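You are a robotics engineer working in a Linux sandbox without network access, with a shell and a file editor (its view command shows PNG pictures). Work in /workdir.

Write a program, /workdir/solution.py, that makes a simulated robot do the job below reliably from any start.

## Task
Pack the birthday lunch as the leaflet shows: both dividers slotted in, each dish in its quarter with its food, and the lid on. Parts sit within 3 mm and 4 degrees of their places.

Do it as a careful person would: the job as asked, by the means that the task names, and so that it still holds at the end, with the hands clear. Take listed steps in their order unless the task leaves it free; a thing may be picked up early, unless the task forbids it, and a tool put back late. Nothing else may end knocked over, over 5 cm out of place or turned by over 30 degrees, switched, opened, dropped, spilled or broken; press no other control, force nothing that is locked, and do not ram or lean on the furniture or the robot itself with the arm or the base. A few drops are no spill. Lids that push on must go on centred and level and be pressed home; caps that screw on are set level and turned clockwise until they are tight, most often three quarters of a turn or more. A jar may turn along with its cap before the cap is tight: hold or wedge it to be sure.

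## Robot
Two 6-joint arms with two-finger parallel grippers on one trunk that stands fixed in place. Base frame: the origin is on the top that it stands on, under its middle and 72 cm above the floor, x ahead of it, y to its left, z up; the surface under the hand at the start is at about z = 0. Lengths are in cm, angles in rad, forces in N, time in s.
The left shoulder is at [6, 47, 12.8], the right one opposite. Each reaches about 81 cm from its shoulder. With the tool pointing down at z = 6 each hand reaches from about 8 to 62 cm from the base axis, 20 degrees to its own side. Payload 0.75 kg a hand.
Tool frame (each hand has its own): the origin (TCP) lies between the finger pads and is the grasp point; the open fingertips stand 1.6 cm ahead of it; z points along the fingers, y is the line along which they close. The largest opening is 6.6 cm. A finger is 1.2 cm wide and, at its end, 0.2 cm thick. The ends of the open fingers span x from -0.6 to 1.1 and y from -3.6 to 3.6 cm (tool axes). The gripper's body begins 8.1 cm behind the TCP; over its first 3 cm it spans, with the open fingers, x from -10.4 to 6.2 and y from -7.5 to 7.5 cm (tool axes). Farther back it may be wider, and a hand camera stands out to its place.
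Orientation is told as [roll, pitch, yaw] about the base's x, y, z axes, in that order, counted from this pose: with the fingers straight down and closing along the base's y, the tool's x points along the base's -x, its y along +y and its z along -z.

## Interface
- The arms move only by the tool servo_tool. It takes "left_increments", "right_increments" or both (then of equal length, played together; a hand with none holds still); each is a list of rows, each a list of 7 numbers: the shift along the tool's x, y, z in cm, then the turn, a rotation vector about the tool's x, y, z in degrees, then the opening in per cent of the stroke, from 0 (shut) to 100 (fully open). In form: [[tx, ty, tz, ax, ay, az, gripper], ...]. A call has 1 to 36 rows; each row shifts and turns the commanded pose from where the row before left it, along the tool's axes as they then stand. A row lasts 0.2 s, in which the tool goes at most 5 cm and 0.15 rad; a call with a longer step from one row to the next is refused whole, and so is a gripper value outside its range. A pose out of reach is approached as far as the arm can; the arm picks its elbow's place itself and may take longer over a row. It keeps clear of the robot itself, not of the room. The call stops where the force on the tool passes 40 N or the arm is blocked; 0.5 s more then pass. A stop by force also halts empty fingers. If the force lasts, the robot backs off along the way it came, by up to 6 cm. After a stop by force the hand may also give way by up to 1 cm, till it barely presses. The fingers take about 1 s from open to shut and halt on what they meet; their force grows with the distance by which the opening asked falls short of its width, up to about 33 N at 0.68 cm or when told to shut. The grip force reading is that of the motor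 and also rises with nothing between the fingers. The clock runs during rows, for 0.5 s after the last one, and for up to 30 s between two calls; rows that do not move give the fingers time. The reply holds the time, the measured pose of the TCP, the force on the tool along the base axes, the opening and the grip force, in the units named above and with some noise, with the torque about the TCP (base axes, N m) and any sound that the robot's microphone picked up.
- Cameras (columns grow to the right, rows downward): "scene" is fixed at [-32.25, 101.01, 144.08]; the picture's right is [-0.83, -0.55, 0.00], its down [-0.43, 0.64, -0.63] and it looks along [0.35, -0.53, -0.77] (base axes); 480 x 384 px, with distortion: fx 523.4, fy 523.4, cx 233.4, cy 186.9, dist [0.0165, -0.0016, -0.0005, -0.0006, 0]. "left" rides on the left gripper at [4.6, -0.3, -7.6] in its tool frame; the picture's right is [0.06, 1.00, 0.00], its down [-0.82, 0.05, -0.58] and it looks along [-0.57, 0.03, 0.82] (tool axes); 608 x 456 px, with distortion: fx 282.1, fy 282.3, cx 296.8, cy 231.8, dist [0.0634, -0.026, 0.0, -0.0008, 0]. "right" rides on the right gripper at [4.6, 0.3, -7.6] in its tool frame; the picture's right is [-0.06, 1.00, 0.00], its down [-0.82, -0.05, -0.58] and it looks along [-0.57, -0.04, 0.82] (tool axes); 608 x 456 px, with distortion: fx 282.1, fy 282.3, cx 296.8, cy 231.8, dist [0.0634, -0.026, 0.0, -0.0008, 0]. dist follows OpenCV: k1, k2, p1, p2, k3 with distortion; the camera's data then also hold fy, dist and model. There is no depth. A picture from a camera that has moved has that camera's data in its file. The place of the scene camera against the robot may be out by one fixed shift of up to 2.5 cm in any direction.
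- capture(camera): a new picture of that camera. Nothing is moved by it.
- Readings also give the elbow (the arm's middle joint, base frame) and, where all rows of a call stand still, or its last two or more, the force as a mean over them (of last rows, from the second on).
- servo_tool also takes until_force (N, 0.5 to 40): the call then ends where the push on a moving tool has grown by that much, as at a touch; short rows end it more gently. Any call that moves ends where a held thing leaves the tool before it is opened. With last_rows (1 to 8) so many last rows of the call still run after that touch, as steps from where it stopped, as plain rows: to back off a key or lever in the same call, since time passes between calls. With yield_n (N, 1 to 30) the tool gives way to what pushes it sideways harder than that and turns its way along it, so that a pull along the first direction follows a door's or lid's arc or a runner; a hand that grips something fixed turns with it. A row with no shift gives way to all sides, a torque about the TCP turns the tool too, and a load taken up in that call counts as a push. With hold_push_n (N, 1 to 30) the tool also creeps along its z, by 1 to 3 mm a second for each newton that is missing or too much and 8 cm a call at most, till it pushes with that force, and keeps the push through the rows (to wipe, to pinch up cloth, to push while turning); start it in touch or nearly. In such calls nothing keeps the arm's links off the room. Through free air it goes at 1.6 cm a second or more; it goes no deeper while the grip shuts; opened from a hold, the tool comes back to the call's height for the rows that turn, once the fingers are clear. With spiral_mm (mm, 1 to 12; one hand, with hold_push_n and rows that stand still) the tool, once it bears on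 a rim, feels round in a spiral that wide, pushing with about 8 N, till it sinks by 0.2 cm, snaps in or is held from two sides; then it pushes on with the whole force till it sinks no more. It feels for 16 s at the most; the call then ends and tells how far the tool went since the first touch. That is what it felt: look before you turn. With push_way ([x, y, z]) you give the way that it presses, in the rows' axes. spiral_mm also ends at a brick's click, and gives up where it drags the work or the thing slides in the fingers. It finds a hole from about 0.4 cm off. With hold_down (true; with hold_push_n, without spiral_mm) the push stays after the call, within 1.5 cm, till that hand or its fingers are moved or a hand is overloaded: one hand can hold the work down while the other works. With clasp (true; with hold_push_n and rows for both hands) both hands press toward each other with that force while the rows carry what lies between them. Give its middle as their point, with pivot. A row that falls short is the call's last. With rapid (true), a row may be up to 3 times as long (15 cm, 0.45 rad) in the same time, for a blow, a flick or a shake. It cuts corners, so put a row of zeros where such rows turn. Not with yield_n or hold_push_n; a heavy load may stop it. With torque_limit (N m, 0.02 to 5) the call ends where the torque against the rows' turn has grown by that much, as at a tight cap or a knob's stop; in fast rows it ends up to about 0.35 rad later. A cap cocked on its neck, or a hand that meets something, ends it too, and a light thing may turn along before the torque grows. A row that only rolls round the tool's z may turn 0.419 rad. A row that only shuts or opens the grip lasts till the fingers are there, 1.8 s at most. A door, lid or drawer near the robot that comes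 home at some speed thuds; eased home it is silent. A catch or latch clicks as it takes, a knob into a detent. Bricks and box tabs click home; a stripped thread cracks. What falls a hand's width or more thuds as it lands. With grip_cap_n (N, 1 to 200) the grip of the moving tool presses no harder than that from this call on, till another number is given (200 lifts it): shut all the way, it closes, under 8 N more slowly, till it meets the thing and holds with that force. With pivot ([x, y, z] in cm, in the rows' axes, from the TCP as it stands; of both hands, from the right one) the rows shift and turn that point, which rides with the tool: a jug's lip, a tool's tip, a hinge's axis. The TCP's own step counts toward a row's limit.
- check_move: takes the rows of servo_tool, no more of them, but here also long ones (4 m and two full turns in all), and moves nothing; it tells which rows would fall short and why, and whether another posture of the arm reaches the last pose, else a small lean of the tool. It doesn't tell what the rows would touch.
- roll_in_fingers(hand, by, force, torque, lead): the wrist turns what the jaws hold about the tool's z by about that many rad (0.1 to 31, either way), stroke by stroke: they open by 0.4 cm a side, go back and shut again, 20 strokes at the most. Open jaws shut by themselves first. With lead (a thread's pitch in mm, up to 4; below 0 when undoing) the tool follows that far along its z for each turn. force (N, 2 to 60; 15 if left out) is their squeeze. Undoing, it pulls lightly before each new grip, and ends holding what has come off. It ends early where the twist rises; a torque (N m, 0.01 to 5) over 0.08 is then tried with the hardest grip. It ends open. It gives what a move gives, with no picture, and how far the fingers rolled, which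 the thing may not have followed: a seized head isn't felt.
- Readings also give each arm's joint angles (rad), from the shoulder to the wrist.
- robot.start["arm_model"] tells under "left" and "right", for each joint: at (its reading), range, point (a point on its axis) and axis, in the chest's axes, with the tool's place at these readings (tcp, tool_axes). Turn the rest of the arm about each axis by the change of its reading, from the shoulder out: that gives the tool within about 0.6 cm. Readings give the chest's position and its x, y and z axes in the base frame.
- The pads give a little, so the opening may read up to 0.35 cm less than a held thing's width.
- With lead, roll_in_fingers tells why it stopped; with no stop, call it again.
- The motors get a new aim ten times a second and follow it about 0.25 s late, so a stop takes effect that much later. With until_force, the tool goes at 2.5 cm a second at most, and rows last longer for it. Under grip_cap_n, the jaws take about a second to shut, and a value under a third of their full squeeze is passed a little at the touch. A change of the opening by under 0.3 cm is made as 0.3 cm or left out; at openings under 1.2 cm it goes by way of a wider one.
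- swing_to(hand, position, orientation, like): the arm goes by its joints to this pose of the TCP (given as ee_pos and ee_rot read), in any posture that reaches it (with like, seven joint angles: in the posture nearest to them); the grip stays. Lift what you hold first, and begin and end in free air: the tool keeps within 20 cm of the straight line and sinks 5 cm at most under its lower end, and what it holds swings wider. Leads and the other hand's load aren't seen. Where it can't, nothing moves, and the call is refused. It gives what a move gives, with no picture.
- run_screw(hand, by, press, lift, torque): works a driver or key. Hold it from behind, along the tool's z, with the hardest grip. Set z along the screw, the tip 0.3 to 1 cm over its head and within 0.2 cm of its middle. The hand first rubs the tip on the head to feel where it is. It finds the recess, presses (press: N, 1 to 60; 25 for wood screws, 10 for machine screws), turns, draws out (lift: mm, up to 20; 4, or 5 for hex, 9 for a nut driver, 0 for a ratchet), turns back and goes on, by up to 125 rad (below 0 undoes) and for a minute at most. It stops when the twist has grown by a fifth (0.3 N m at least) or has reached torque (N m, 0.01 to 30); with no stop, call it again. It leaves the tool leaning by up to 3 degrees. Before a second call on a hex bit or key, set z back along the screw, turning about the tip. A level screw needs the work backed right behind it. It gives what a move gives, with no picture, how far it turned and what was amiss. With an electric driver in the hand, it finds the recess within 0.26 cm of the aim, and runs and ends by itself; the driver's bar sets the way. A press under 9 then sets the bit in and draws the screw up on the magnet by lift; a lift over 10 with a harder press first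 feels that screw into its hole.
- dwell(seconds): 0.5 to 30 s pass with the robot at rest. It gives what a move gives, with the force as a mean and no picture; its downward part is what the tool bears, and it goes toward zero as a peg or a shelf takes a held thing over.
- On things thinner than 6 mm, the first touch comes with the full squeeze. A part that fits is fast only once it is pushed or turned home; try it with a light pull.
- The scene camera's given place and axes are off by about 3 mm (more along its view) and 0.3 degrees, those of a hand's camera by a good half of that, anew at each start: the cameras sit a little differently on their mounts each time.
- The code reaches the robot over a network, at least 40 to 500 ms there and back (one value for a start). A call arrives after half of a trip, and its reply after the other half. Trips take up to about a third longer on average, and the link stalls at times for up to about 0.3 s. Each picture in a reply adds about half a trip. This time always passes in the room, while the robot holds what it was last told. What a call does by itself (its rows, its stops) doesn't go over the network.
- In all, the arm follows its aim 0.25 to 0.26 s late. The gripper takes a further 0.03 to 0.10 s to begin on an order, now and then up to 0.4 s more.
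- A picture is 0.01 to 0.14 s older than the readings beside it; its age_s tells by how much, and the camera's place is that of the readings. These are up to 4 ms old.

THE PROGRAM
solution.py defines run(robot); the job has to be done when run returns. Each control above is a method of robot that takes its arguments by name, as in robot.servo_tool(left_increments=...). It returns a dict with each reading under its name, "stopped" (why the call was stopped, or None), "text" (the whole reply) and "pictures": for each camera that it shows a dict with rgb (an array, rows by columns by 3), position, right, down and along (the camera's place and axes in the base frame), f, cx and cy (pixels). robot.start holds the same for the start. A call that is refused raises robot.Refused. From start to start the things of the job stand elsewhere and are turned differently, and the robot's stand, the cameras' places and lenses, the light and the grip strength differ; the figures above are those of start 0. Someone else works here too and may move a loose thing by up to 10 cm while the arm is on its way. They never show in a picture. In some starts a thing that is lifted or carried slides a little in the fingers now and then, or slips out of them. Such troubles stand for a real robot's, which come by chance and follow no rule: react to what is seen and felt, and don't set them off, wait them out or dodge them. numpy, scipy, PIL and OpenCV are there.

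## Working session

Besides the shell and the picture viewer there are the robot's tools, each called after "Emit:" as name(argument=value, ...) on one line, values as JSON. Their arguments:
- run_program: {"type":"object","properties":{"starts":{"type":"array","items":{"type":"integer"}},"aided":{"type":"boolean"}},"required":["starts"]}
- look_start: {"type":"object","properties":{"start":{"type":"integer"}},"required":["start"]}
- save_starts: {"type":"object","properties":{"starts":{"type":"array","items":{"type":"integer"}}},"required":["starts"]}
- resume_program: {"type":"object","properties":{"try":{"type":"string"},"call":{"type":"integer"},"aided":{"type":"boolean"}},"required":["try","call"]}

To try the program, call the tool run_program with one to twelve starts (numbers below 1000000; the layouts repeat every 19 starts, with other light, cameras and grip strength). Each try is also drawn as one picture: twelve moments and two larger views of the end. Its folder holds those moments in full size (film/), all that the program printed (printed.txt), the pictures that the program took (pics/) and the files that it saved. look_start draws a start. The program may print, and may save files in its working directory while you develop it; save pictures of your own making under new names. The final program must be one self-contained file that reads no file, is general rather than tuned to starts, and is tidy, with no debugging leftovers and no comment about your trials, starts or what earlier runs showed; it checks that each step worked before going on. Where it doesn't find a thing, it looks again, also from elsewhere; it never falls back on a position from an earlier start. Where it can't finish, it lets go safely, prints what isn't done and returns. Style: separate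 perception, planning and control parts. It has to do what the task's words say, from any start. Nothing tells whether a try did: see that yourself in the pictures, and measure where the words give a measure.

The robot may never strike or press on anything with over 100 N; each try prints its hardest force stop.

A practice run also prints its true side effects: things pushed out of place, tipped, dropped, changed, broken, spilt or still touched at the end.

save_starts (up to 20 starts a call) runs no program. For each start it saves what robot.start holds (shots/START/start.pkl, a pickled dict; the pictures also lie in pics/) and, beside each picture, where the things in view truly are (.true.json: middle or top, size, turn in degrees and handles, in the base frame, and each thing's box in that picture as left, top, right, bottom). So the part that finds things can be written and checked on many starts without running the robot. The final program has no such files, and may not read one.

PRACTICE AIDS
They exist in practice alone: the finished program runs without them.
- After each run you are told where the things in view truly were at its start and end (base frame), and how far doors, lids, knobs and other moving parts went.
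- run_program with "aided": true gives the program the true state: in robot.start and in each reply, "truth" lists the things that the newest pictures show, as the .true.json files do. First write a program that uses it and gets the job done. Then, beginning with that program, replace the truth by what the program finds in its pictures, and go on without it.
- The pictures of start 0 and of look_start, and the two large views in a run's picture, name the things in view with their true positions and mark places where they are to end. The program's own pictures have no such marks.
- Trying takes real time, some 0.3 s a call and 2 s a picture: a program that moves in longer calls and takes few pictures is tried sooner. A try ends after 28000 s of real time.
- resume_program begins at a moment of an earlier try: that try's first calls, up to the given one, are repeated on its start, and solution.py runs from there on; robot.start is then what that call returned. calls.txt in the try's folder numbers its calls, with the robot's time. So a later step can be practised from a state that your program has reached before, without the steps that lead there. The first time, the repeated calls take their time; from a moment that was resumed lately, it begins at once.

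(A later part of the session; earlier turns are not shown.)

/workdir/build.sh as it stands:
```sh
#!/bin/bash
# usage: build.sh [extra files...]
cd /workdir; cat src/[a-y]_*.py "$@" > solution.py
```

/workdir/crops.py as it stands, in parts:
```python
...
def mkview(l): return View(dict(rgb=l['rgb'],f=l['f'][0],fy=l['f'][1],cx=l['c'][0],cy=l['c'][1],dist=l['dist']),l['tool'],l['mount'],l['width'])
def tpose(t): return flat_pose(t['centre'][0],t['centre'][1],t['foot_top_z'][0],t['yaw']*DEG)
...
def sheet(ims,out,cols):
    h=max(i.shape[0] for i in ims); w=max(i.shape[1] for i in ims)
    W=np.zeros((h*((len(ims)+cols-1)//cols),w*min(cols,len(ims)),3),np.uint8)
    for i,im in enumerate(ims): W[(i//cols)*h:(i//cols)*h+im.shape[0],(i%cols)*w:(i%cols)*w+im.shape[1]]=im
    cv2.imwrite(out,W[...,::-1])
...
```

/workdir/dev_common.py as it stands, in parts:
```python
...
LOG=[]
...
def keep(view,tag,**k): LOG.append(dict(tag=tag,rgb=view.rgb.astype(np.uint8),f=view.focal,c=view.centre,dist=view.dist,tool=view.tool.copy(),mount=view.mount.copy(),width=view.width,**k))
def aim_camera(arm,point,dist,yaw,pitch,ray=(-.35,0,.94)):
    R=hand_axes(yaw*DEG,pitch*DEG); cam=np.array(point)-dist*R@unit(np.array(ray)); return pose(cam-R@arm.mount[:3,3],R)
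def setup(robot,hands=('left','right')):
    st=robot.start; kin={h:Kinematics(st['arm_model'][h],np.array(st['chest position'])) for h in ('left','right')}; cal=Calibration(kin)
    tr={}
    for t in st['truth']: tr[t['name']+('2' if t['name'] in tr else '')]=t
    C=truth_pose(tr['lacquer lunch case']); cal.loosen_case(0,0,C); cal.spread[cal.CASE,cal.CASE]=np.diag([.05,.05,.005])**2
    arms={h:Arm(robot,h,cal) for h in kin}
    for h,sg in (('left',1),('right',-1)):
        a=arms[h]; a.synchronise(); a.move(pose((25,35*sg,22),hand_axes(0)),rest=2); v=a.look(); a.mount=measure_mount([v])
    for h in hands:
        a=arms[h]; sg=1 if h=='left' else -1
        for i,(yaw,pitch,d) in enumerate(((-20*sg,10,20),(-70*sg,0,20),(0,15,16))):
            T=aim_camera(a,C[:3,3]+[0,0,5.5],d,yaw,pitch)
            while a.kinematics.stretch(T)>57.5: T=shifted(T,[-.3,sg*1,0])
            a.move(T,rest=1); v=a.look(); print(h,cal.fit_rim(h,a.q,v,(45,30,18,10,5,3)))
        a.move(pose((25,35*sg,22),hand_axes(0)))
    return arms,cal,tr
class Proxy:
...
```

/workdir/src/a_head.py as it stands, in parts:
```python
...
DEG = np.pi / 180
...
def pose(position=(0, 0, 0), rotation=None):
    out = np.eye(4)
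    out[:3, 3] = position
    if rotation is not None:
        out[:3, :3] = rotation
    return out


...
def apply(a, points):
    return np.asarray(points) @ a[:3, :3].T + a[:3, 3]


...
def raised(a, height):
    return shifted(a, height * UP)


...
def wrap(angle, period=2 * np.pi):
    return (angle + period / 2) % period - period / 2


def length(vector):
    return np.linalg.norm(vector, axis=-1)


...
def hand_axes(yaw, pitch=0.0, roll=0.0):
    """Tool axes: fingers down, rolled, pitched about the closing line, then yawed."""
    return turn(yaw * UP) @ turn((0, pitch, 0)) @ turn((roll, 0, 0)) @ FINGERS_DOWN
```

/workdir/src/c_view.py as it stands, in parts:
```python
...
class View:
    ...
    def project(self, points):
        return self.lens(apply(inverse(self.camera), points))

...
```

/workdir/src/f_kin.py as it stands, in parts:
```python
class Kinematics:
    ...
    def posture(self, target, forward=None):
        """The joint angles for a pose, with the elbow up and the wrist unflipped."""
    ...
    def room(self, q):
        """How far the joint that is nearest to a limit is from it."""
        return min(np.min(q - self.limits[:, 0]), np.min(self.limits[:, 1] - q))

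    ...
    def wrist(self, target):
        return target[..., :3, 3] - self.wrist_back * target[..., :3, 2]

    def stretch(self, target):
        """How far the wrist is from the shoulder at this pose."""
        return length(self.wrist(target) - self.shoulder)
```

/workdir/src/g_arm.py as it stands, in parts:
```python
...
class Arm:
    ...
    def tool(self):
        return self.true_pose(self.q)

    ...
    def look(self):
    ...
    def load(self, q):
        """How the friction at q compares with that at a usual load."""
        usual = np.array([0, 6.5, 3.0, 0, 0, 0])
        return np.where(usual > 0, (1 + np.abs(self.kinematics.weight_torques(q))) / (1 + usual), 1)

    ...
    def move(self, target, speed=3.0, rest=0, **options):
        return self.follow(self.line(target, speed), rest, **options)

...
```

```bash
cd /workdir && cut -d'|' -f2 runs/008_start11/texts.txt | sed 's/[0-9.-]\+/N/g' | sort | uniq -c | sort -rn | head; python - <<'E'
import pickle
tr,L=pickle.load(open('runs/008_start11/log.pkl','rb'))
print([(i,l['tag'][:6]) for i,l in enumerate(L)])
for k,t in tr.items(): print(t)
E
python crops.py runs/008_start11/log.pkl "list(range(0,20))"
```

```text
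     74  right joints allow a turn about the tool's z of: [N, N]
     69  left joints allow a turn about the tool's z of: [N, N]
     51  taken
      2  
[(0, 'simmer'), (1, 'simmer'), (2, 'simmer'), (3, 'simmer'), (4, 'simmer'), (5, 'simmer'), (6, 'simmer'), (7, 'simmer'), (8, 'simmer'), (9, 'moulde'), (10, 'moulde'), (11, 'moulde'), (12, 'moulde'), (13, 'moulde'), (14, 'moulde'), (15, 'moulde'), (16, 'moulde'), (17, 'moulde'), (18, 'white '), (19, 'white '), (20, 'long d'), (21, 'long d'), (22, 'long d'), (23, 'long d'), (24, 'long d'), (25, 'long d'), (26, 'long d'), (27, 'short '), (28, 'short '), (29, 'short '), (30, 'short '), (31, 'short '), (32, 'short '), (33, 'short '), (34, 'lacque'), (35, 'lacque'), (36, 'lacque'), (37, 'lacque'), (38, 'lacque'), (39, 'lacque'), (40, 'lacque'), (41, 'case'), (42, 'case')]
{'name': 'lacquer lunch case', 'centre': [27.5, 4.3, 2.8], 'size': [24.0, 19.6, 5.5], 'yaw': -91.0, 'tilt': 0, 'foot_top_z': [0.0, 5.5]}
{'name': 'long divider', 'centre': [29.5, -15.0, 2.8], 'size': [22.7, 0.5, 4.0], 'yaw': 0.0, 'tilt': 0, 'foot_top_z': [0.8, 4.8]}
{'name': 'short divider', 'centre': [29.5, -19.4, 2.8], 'size': [18.3, 0.5, 4.0], 'yaw': 0.0, 'tilt': 0, 'foot_top_z': [0.8, 4.8]}
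{'name': 'blue oblong dish', 'centre': [44.2, 40.3, 1.8], 'size': [9.6, 5.8, 2.0], 'yaw': -102.0, 'tilt': 0, 'foot_top_z': [0.8, 2.8]}
{'name': 'green oblong dish', 'centre': [41.6, 28.1, 1.8], 'size': [9.6, 5.8, 2.0], 'yaw': -102.0, 'tilt': 0, 'foot_top_z': [0.8, 2.8]}
{'name': 'white round dish', 'centre': [35.4, 38.1, 2.2], 'size': [5.9, 5.6, 2.8], 'yaw': -102.0, 'tilt': 0, 'foot_top_z': [0.8, 3.6]}
{'name': 'pink round dish', 'centre': [32.8, 25.8, 2.2], 'size': [5.9, 5.6, 2.8], 'yaw': -102.0, 'tilt': 0, 'foot_top_z': [0.8, 3.6]}
{'name': 'grilled salmon piece', 'centre': [25.5, 44.8, 1.8], 'size': [6.5, 3.1, 2.0], 'yaw': -102.0, 'tilt': 0, 'foot_top_z': [0.8, 2.8]}
{'name': 'omelette slice', 'centre': [23.6, 36.0, 2.0], 'size': [2.8, 3.8, 2.4], 'yaw': -102.0, 'tilt': 0, 'foot_top_z': [0.8, 3.2]}
{'name': 'omelette slice', 'centre': [14.6, 31.7, 1.2], 'size': [2.8, 3.8, 2.4], 'yaw': -119.0, 'tilt': 0, 'foot_top_z': [0.0, 2.4]}
{'name': 'simmered pumpkin piece', 'centre': [32.0, 46.5, 2.3], 'size': [3.0, 3.0, 2.9], 'yaw': -102.0, 'tilt': 0, 'foot_top_z': [0.8, 3.7]}
{'name': 'moulded rice', 'centre': [28.5, 32.6, 2.4], 'size': [3.9, 3.7, 3.2], 'yaw': -102.0, 'tilt': 0, 'foot_top_z': [0.8, 4.0]}
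{'name': 'lacquer lid', 'centre': [30.5, -33.5, 1.5], 'size': [24.0, 19.6, 3.0], 'yaw': 0.0, 'tilt': 0, 'foot_top_z': [0.0, 3.0]}
{'name': 'birthday lunch leaflet', 'centre': [56.4, 3.5, 13.3], 'size': [42.0, 19.3, 26.5], 'yaw': -91.0, 'tilt': 0, 'foot_top_z': [0.0, 26.5]}
{'name': 'divider stand', 'centre': [29.5, -17.2, 1.0], 'size': [24.0, 7.0, 2.0], 'yaw': 0.0, 'tilt': 0, 'foot_top_z': [0.0, 2.0]}
{'name': 'cypress serving board', 'centre': [33.0, 34.5, 0.4], 'size': [29.0, 27.0, 0.8], 'yaw': -102.0, 'tilt': 0, 'foot_top_z': [0.0, 0.8]}
```

View /workdir/tmp/m.png

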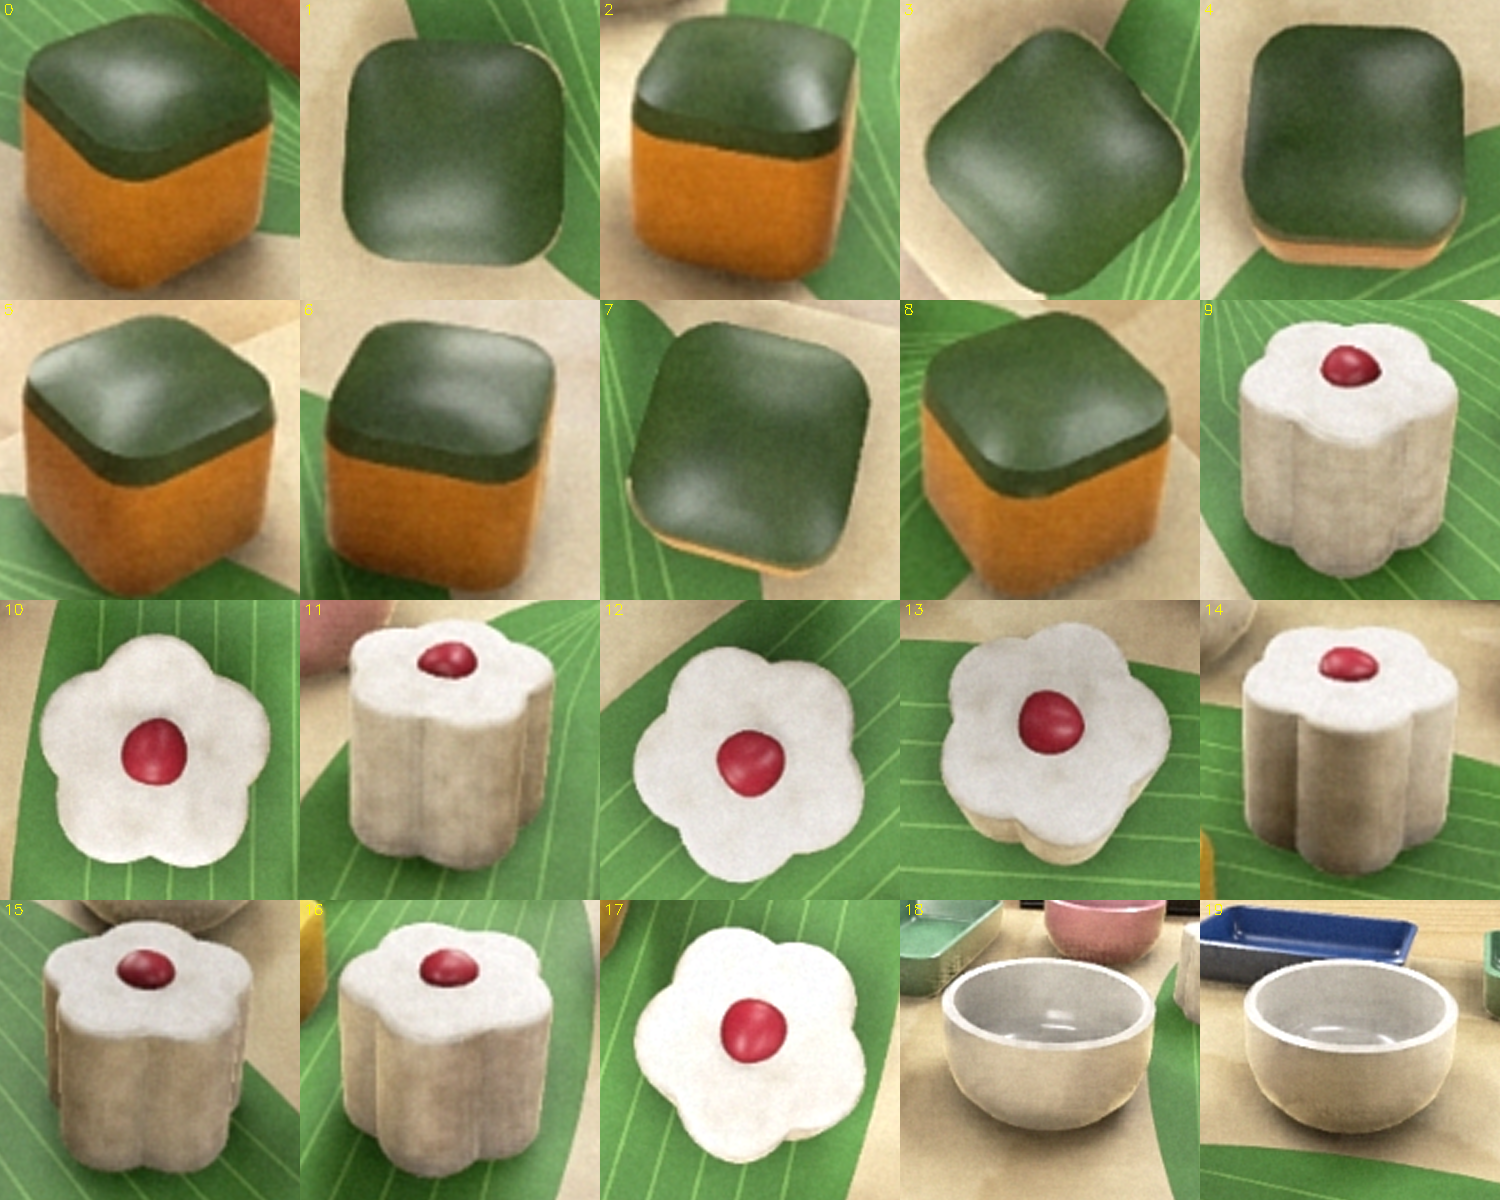

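```bash
cd /workdir && cat > full.py <<'E'
from crops import *
tr,L=pickle.load(open(sys.argv[1],'rb')); ims=[]
sc=float(sys.argv[4]) if len(sys.argv)>4 else 1
for i in eval(sys.argv[2]):
    im=cv2.resize(np.ascontiguousarray(L[i]['rgb'][::-1,::-1]),None,fx=sc,fy=sc,interpolation=cv2.INTER_AREA if sc<1 else cv2.INTER_CUBIC); cv2.putText(im,str(i)+' '+L[i]['tag'],(3,14),0,.5,(255,255,0)); ims.append(im)
sheet(ims,'tmp/m.png',int(sys.argv[3]))
E
python full.py runs/008_start11/log.pkl "[20,21,22,23,26,28,34,36,37,38,41,42]" 3 .9
```

```text
(no output)
```

View /workdir/tmp/m.png

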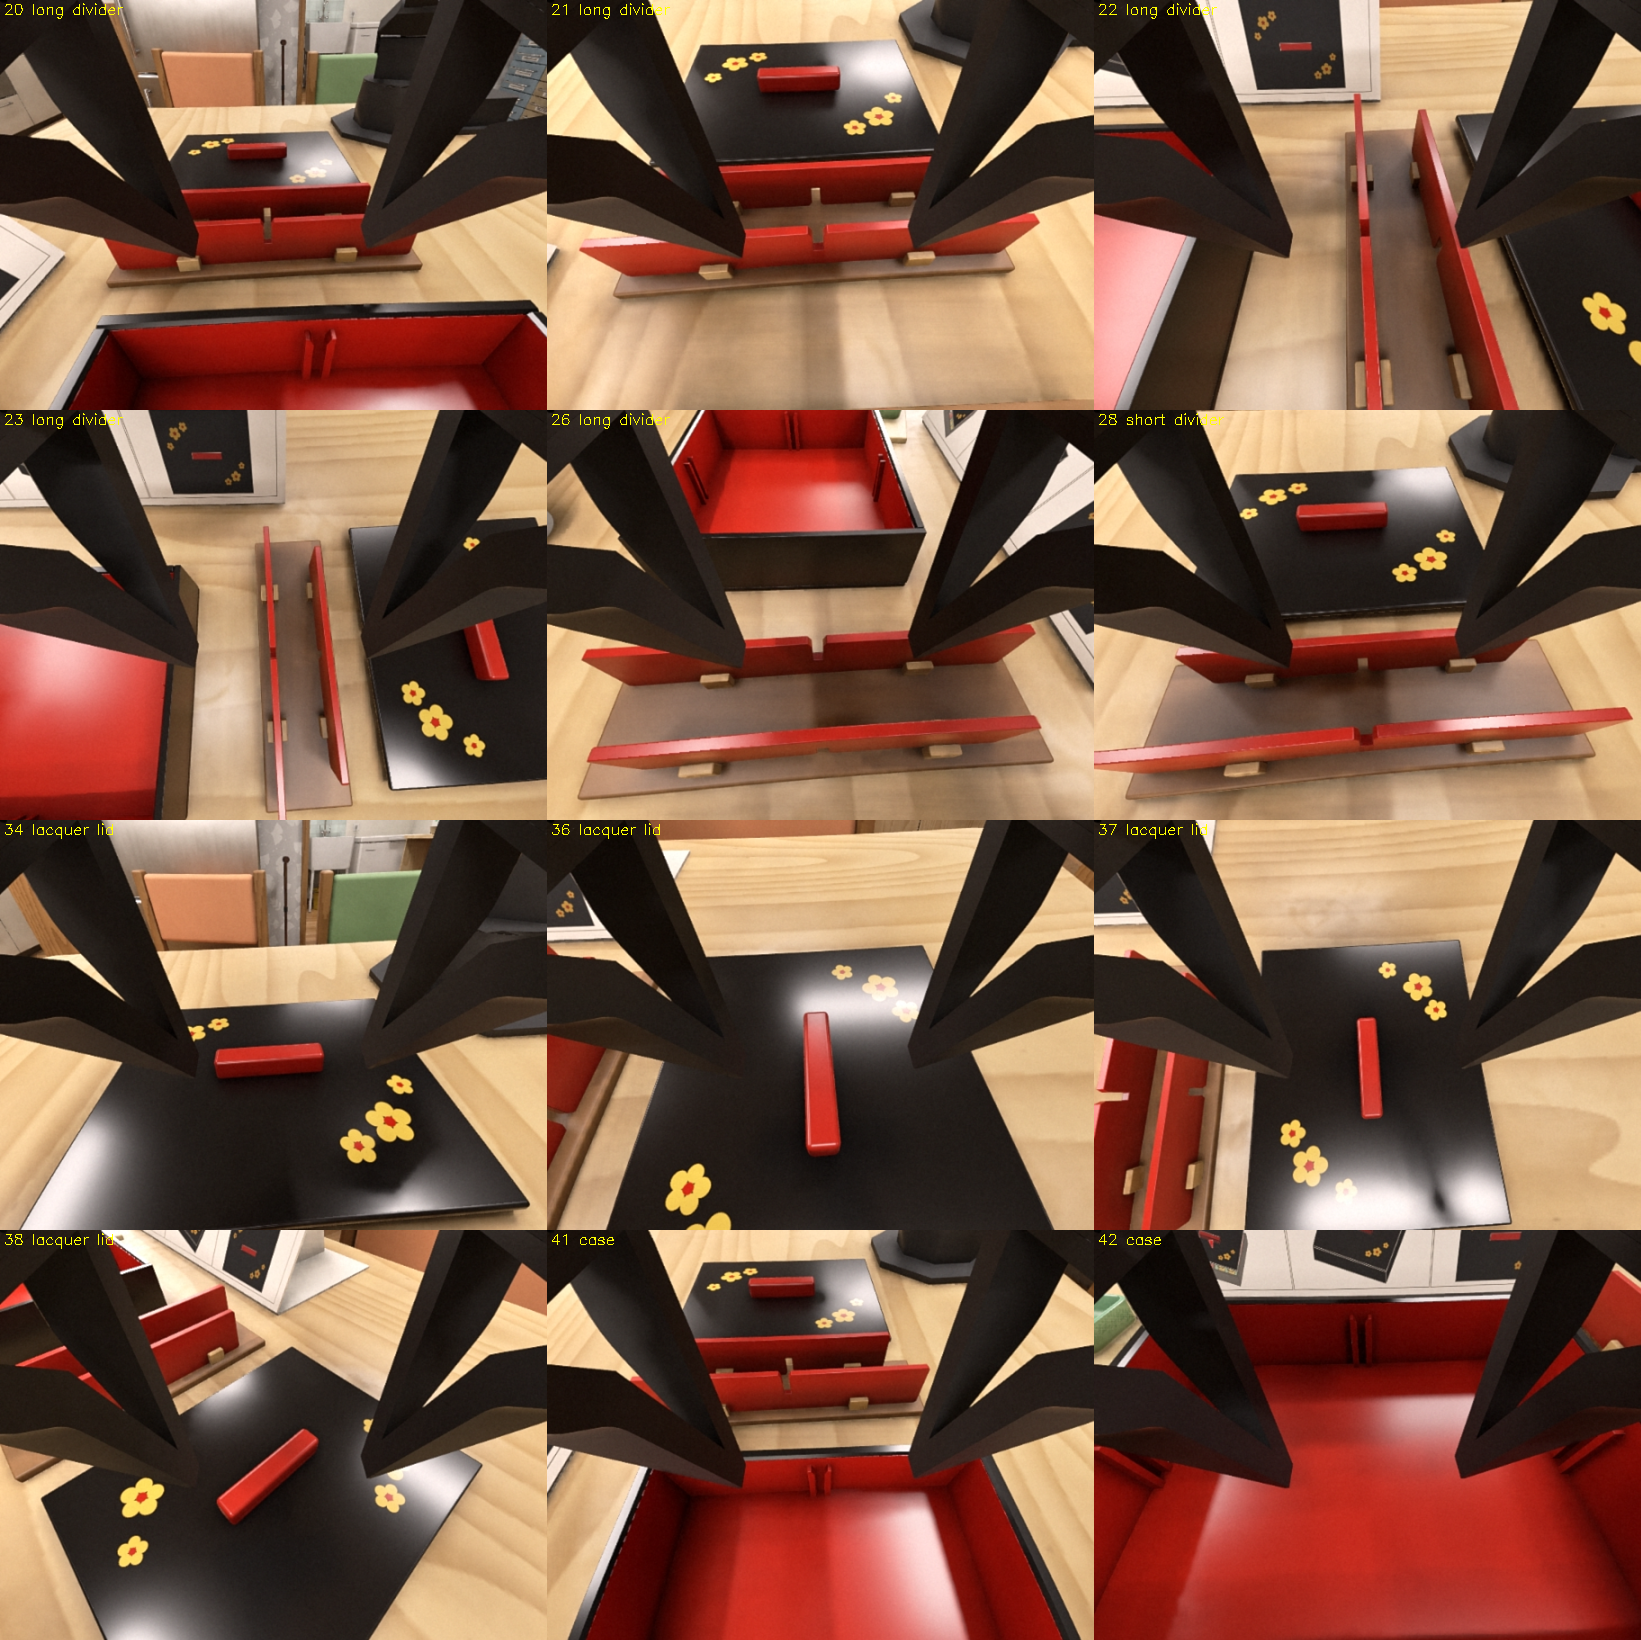

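```bash
cd /workdir && cat > rect.py <<'E'
from crops import *
def rect(v,T,z,half,ppc=100,grid=True):
    xs=np.arange(-half[0],half[0],1/ppc); ys=np.arange(half[1],-half[1],-1/ppc)
    X,Y=np.meshgrid(xs,ys); px=v.project(apply(T,np.stack([X,Y,X*0+z],-1))).astype(np.float32)
    im=cv2.remap(v.rgb,px[...,0],px[...,1],cv2.INTER_CUBIC).clip(0,255).astype(np.uint8)
    if grid:
        for g in np.arange(-20,20.1,.5):
            for h in np.arange(-20,20.1,.5):
                cv2.circle(im,(int((g+half[0])*ppc),int((half[1]-h)*ppc)),2 if g%1==0 and h%1==0 else 1,(0,0,255) if g and h else (0,255,255),-1)
    return im
if __name__=='__main__':
    tr,L=pickle.load(open('runs/007_start11/log.pkl','rb')); tr,L2=pickle.load(open('runs/008_start11/log.pkl','rb'))
    ims=[]
    for l,z in ((L[9],2.0),(L[12],2.0),(L[19],2.4),(L2[1],2.6),(L2[10],2.9),(L2[17],2.9)):
        ims.append(rect(mkview(l),tpose(tr[l['tag']]),z,(3.8,2.3)))
    sheet(ims,'tmp/m.png',2)
E
python rect.py
```

```text
(no output)
```

View /workdir/tmp/m.png

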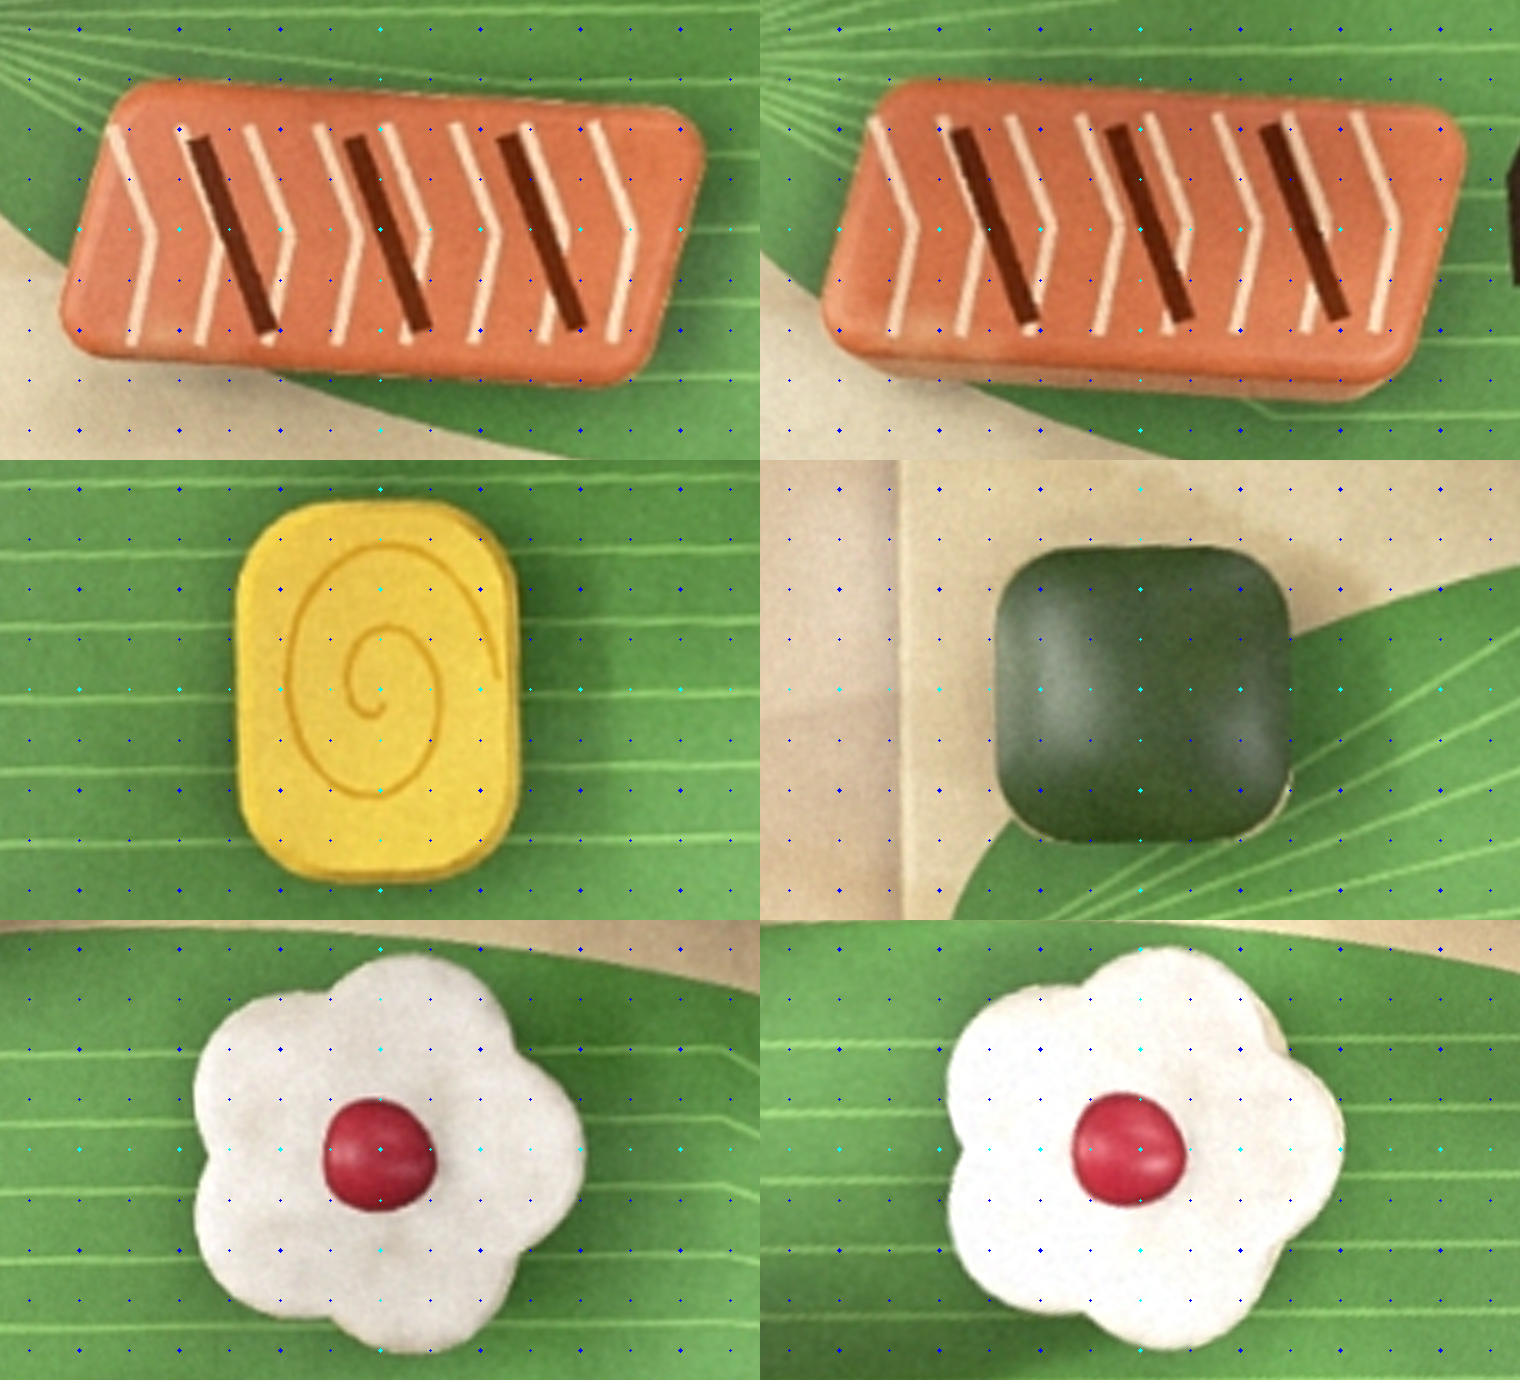

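View /workdir/tmp/sr_p6.png

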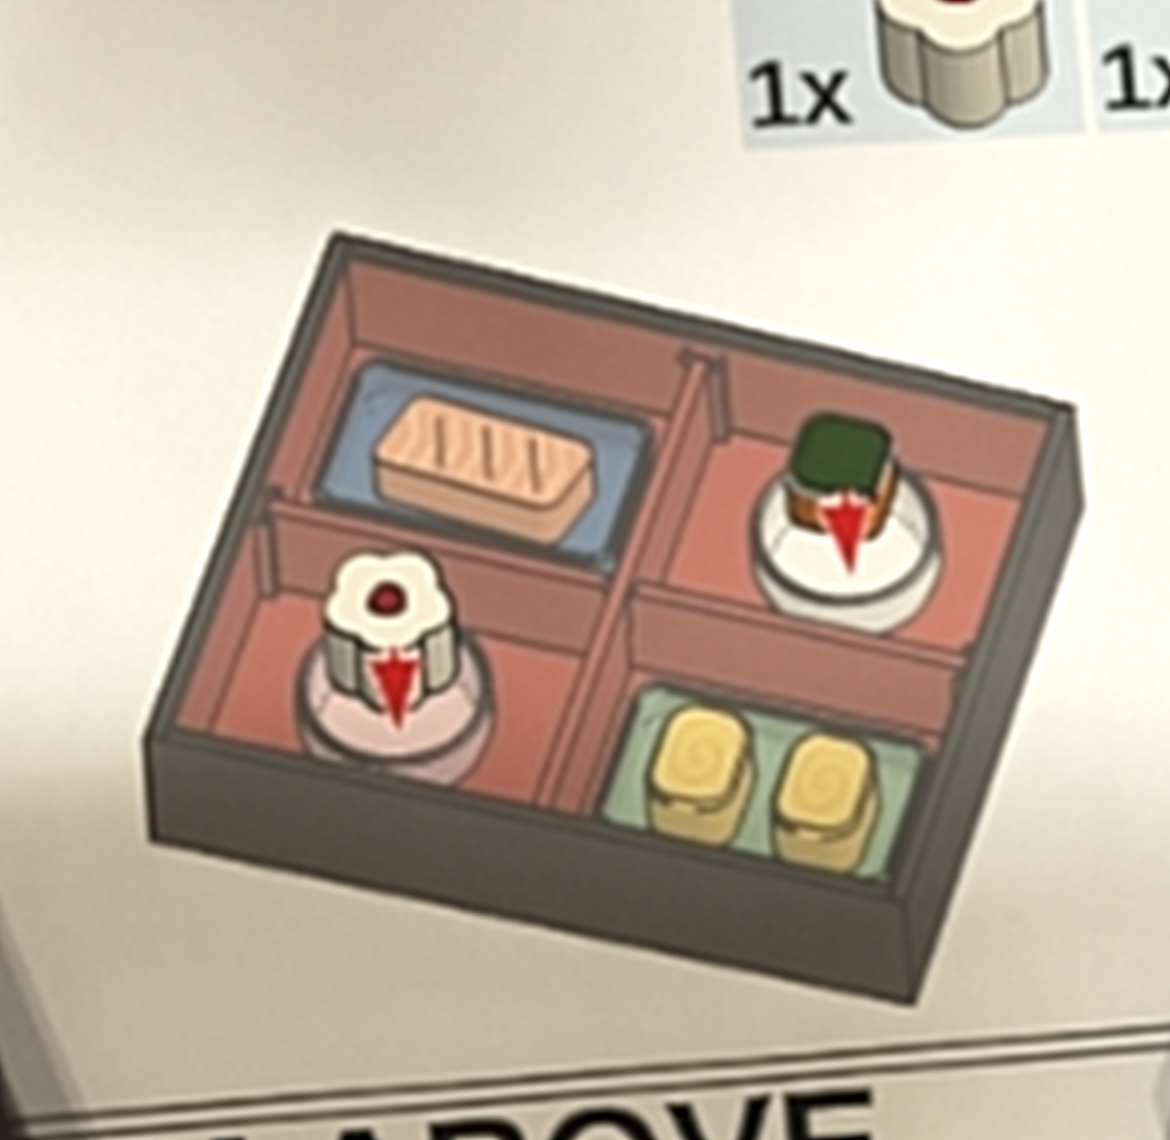

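```bash
cd /workdir && cat leaf.py sr.py; ls tmp
```

```text
import cv2,numpy as np
from scipy.optimize import least_squares
from scipy.ndimage import map_coordinates
def rrect(a,b,r,z,c=(0,0),n=8):
    P=[]
    for k,(sx,sy) in enumerate(((1,1),(-1,1),(-1,-1),(1,-1))):
        for t in np.linspace(0,np.pi/2,n)+k*np.pi/2: P.append([c[0]+sx*(a-r)+r*np.cos(t),c[1]+sy*(b-r)+r*np.sin(t),z])
    return np.array(P)
X=np.array([[-12,9.8,5.5],[12,9.8,5.5],[12,-9.8,5.5],[-12,-9.8,5.5],[-12,-9.8,0],[12,-9.8,0],[12,9.8,0]])
U={'p6':[[338,235],[1072,410],[908,903],[146,740],[153,838],[913,1001],[1082,508]],
   'p5':[[263,132],[994,320],[823,806],[63,632],[68,729],[827,905],[1002,418]]}
def proj(P,X):
    q=np.c_[X,np.ones(len(X))]@np.r_[P,1].reshape(3,4).T; return q[:,:2]/q[:,2:]
def back(P,u,z):
    M=np.r_[P,1].reshape(3,4); H=np.c_[M[:,0],M[:,1],M[:,2]*z+M[:,3]]; q=np.linalg.solve(H,[u[0],u[1],1]); return (q[:2]/q[2]).round(2)
for tag in U:
    im=cv2.imread(f'tmp/sr_{tag}.png'); u=np.array(U[tag],float)
    s=least_squares(lambda P:(proj(P,X)-u).ravel(),np.array([30,8,0,600,7,-25,-18,650,0,0,0.]),x_scale='jac'); P=s.x
    print(tag,np.abs(s.fun).max())
    if tag=='p6':
        for n,uu,z in (('salmon mid',(487,453),2.7),('om1',(701,752),3.1),('om2',(826,782),3.1),('white rim',(846,532),3.3),('pink rim',(395,690),3.3),('cross',(622,590),4.5),('longL',(275,512),4.5),('shortfar',(700,360),4.5),('floor corner',(355,344),0.5),('inner',(347,255),5.5)): print(n,back(P,uu,z))
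    else:
        for n,uu,z in (('white rim',(767,434),3.3),('pink rim',(315,580),3.3)): print(n,back(P,uu,z))
    qx,qy=5.8,4.7
    shapes=[rrect(4.8,2.9,.6,2.5,(-qx,qy)),rrect(4.8,2.9,.6,2.5,(qx,-qy)),rrect(2.8,2.8,2.8,3.3,(qx,qy)),rrect(2.8,2.8,2.8,3.3,(-qx,-qy)),rrect(11.35,.25,0,4.5),rrect(.25,9.15,0,4.5),rrect(12,9.8,0,5.5),rrect(11.4,9.2,0,5.5)]
    if tag=='p6': shapes+=[rrect(3.25,1.55,.6,2.7,(-qx,qy)),rrect(1.4,1.9,.9,3.1,(qx-2,-qy)),rrect(1.4,1.9,.9,3.1,(qx+2,-qy))]
    for S in shapes: cv2.polylines(im,[(proj(P,S)*16).astype(np.int32)],True,(255,0,0),1,cv2.LINE_AA,4)
    cv2.imwrite(f'tmp/ov_{tag}.png',cv2.resize(im[200:1020,120:1110],None,fx=1.4,fy=1.4,interpolation=cv2.INTER_CUBIC) if tag=='p6' else im)
import pickle,cv2,numpy as np
start,log=pickle.load(open('runs/003_start1/log.pkl','rb'))
caps=[l for l in log if l[0]=='cap']
S=6
for tag in ('p4','p5','p6'):
    pics=[l[4]['pictures']['right'] for l in caps if l[2]==tag]
    p=pics[0]; K=np.array([[p['f'],0,p['cx']],[0,p['fy'],p['cy']],[0,0,1]])
    und=[cv2.undistort(q['rgb'],K,np.array(q['dist']))[::-1,::-1].copy() for q in pics]
    ref=und[1]; x0,x1,y0,y1=205,400,60,250
    sift=cv2.SIFT_create(); up=lambda im:cv2.resize(cv2.cvtColor(im,cv2.COLOR_RGB2GRAY),None,fx=2,fy=2,interpolation=cv2.INTER_CUBIC)
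    acc=0;n=0
    for q,u in zip(pics,und):
        g0=cv2.cvtColor(ref,cv2.COLOR_RGB2GRAY).astype(np.float32); g=cv2.cvtColor(u,cv2.COLOR_RGB2GRAY).astype(np.float32)
        t=g0[90:235,225:385]; m=cv2.matchTemplate(g,t,cv2.TM_CCOEFF_NORMED); _,_,_,loc=cv2.minMaxLoc(m)
        H=np.array([[1,0,loc[0]],[0,1,loc[1]],[0,0,1]],np.float32)
        cc,H=cv2.findTransformECC(t,g,H,cv2.MOTION_HOMOGRAPHY,(3,200,1e-7),None,3)
        xs,ys=np.meshgrid(np.arange((x1-x0)*S)/S+x0-225,np.arange((y1-y0)*S)/S+y0-90)
        P=np.stack([xs,ys,np.ones_like(xs)],-1)@H.T; U=607-P[...,0]/P[...,2];V=455-P[...,1]/P[...,2]
        x=(U-K[0,2])/K[0,0];y=(V-K[1,2])/K[1,1];k1,k2,p1,p2,_=q['dist'];r2=x*x+y*y;f=1+k1*r2+k2*r2*r2
        U=(x*f+2*p1*x*y+p2*(r2+2*x*x))*K[0,0]+K[0,2];V=(y*f+p1*(r2+2*y*y)+2*p2*x*y)*K[1,1]+K[1,2]
        acc=acc+cv2.remap(q['rgb'].astype(np.float32),U.astype(np.float32),V.astype(np.float32),cv2.INTER_LANCZOS4);n+=1
        print(tag,cc)
    im=acc/n; im=im+1.2*(im-cv2.GaussianBlur(im,(0,0),4))
    cv2.imwrite(f'tmp/sr_{tag}.png',np.clip(im*1.15,0,255)[...,::-1].astype(np.uint8))
all.txt
chk.py
left_a.png
left_b.png
m.png
ov_p5.png
ov_p6.png
pnp.pkl
right_a.png
right_b.png
scenes_a.png
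scenes_b.png
sr_p4.png
sr_p5.png
sr_p6.png
```

```bash
cd /workdir && cat > e5.py <<'E'
def run(robot):
    robot=Proxy(robot); arms,cal,tr=setup(robot); C=cal.case; cy=C[1,3]
    def ok(a,T):
        if a.kinematics.stretch(T)>58 or length((a.kinematics.wrist(T)-a.kinematics.shoulder)[:2])<14: return False
        try: return a.kinematics.room(a.kinematics.posture(T))>0.1
        except Trouble: return False
    def shot(a,name,T):
        if not ok(a,T): print('skip',name); return
        z=max(T[2,3],a.tool[2,3],10); j=[]
        if z-a.tool[2,3]>1: a.move(raised(a.tool,z-a.tool[2,3]),4.5)
        if z-T[2,3]>1: a.move(raised(T,z-T[2,3]),4.5)
        a.move(T,4.5,rest=1); v=a.look(); keep(v,name,truth=robot.truth,hand=a.hand)
    try:
        a=arms['left']
        for x,y in ((14,28),(28,30),(40,32)):
            shot(a,'survey',aim_camera(a,(x,min(cy+y,38) if x>20 else min(cy+y,24),2),33,0,(30-x)*.5,(-.24,0,.97)))
        for name in [n for n in tr if 'dish' in n or n[:5] in('grill','omele','simme','mould')]:
            t=tr[name]; yaw=wrap(t['yaw']+90,180)-90
            shot(a,name,pose(np.array(t['centre'])*[1,1,0]+[0,0,t['foot_top_z'][1]+4],hand_axes(yaw*DEG)))
        a.move(raised(a.tool,8),4.5); a.move(pose((25,40,22),hand_axes(0)),4.5); a=arms['right']
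        shot(a,'survey',aim_camera(a,(30,max(cy-28,-40),2),33,0,0,(-.24,0,.97)))
        for name in ('long divider','short divider','lacquer lid'):
            t=tr[name]
            shot(a,name,pose(np.array(t['centre'])*[1,1,0]+[0,0,t['foot_top_z'][1]+5],hand_axes(t['yaw']*DEG)))
        a.move(raised(a.tool,10),4.5)
        shot(a,'leaflet',pose((33,min(cy,0),20),hand_axes(0,-25*DEG)))
    finally:
        pickle.dump((tr,LOG),open('log.pkl','wb'))
E
sed -i 's/print(h,cal.fit_rim(h,a.q,v,(45,30,18,10,5,3)))/r=cal.fit_rim(h,a.q,v,(45,30,18,10,5,3)); keep(v,"case",hand=h); r[0]<.8 and print(h,r)/' dev_common.py
./build.sh dev_common.py e5.py
```

```text
(no output)
```

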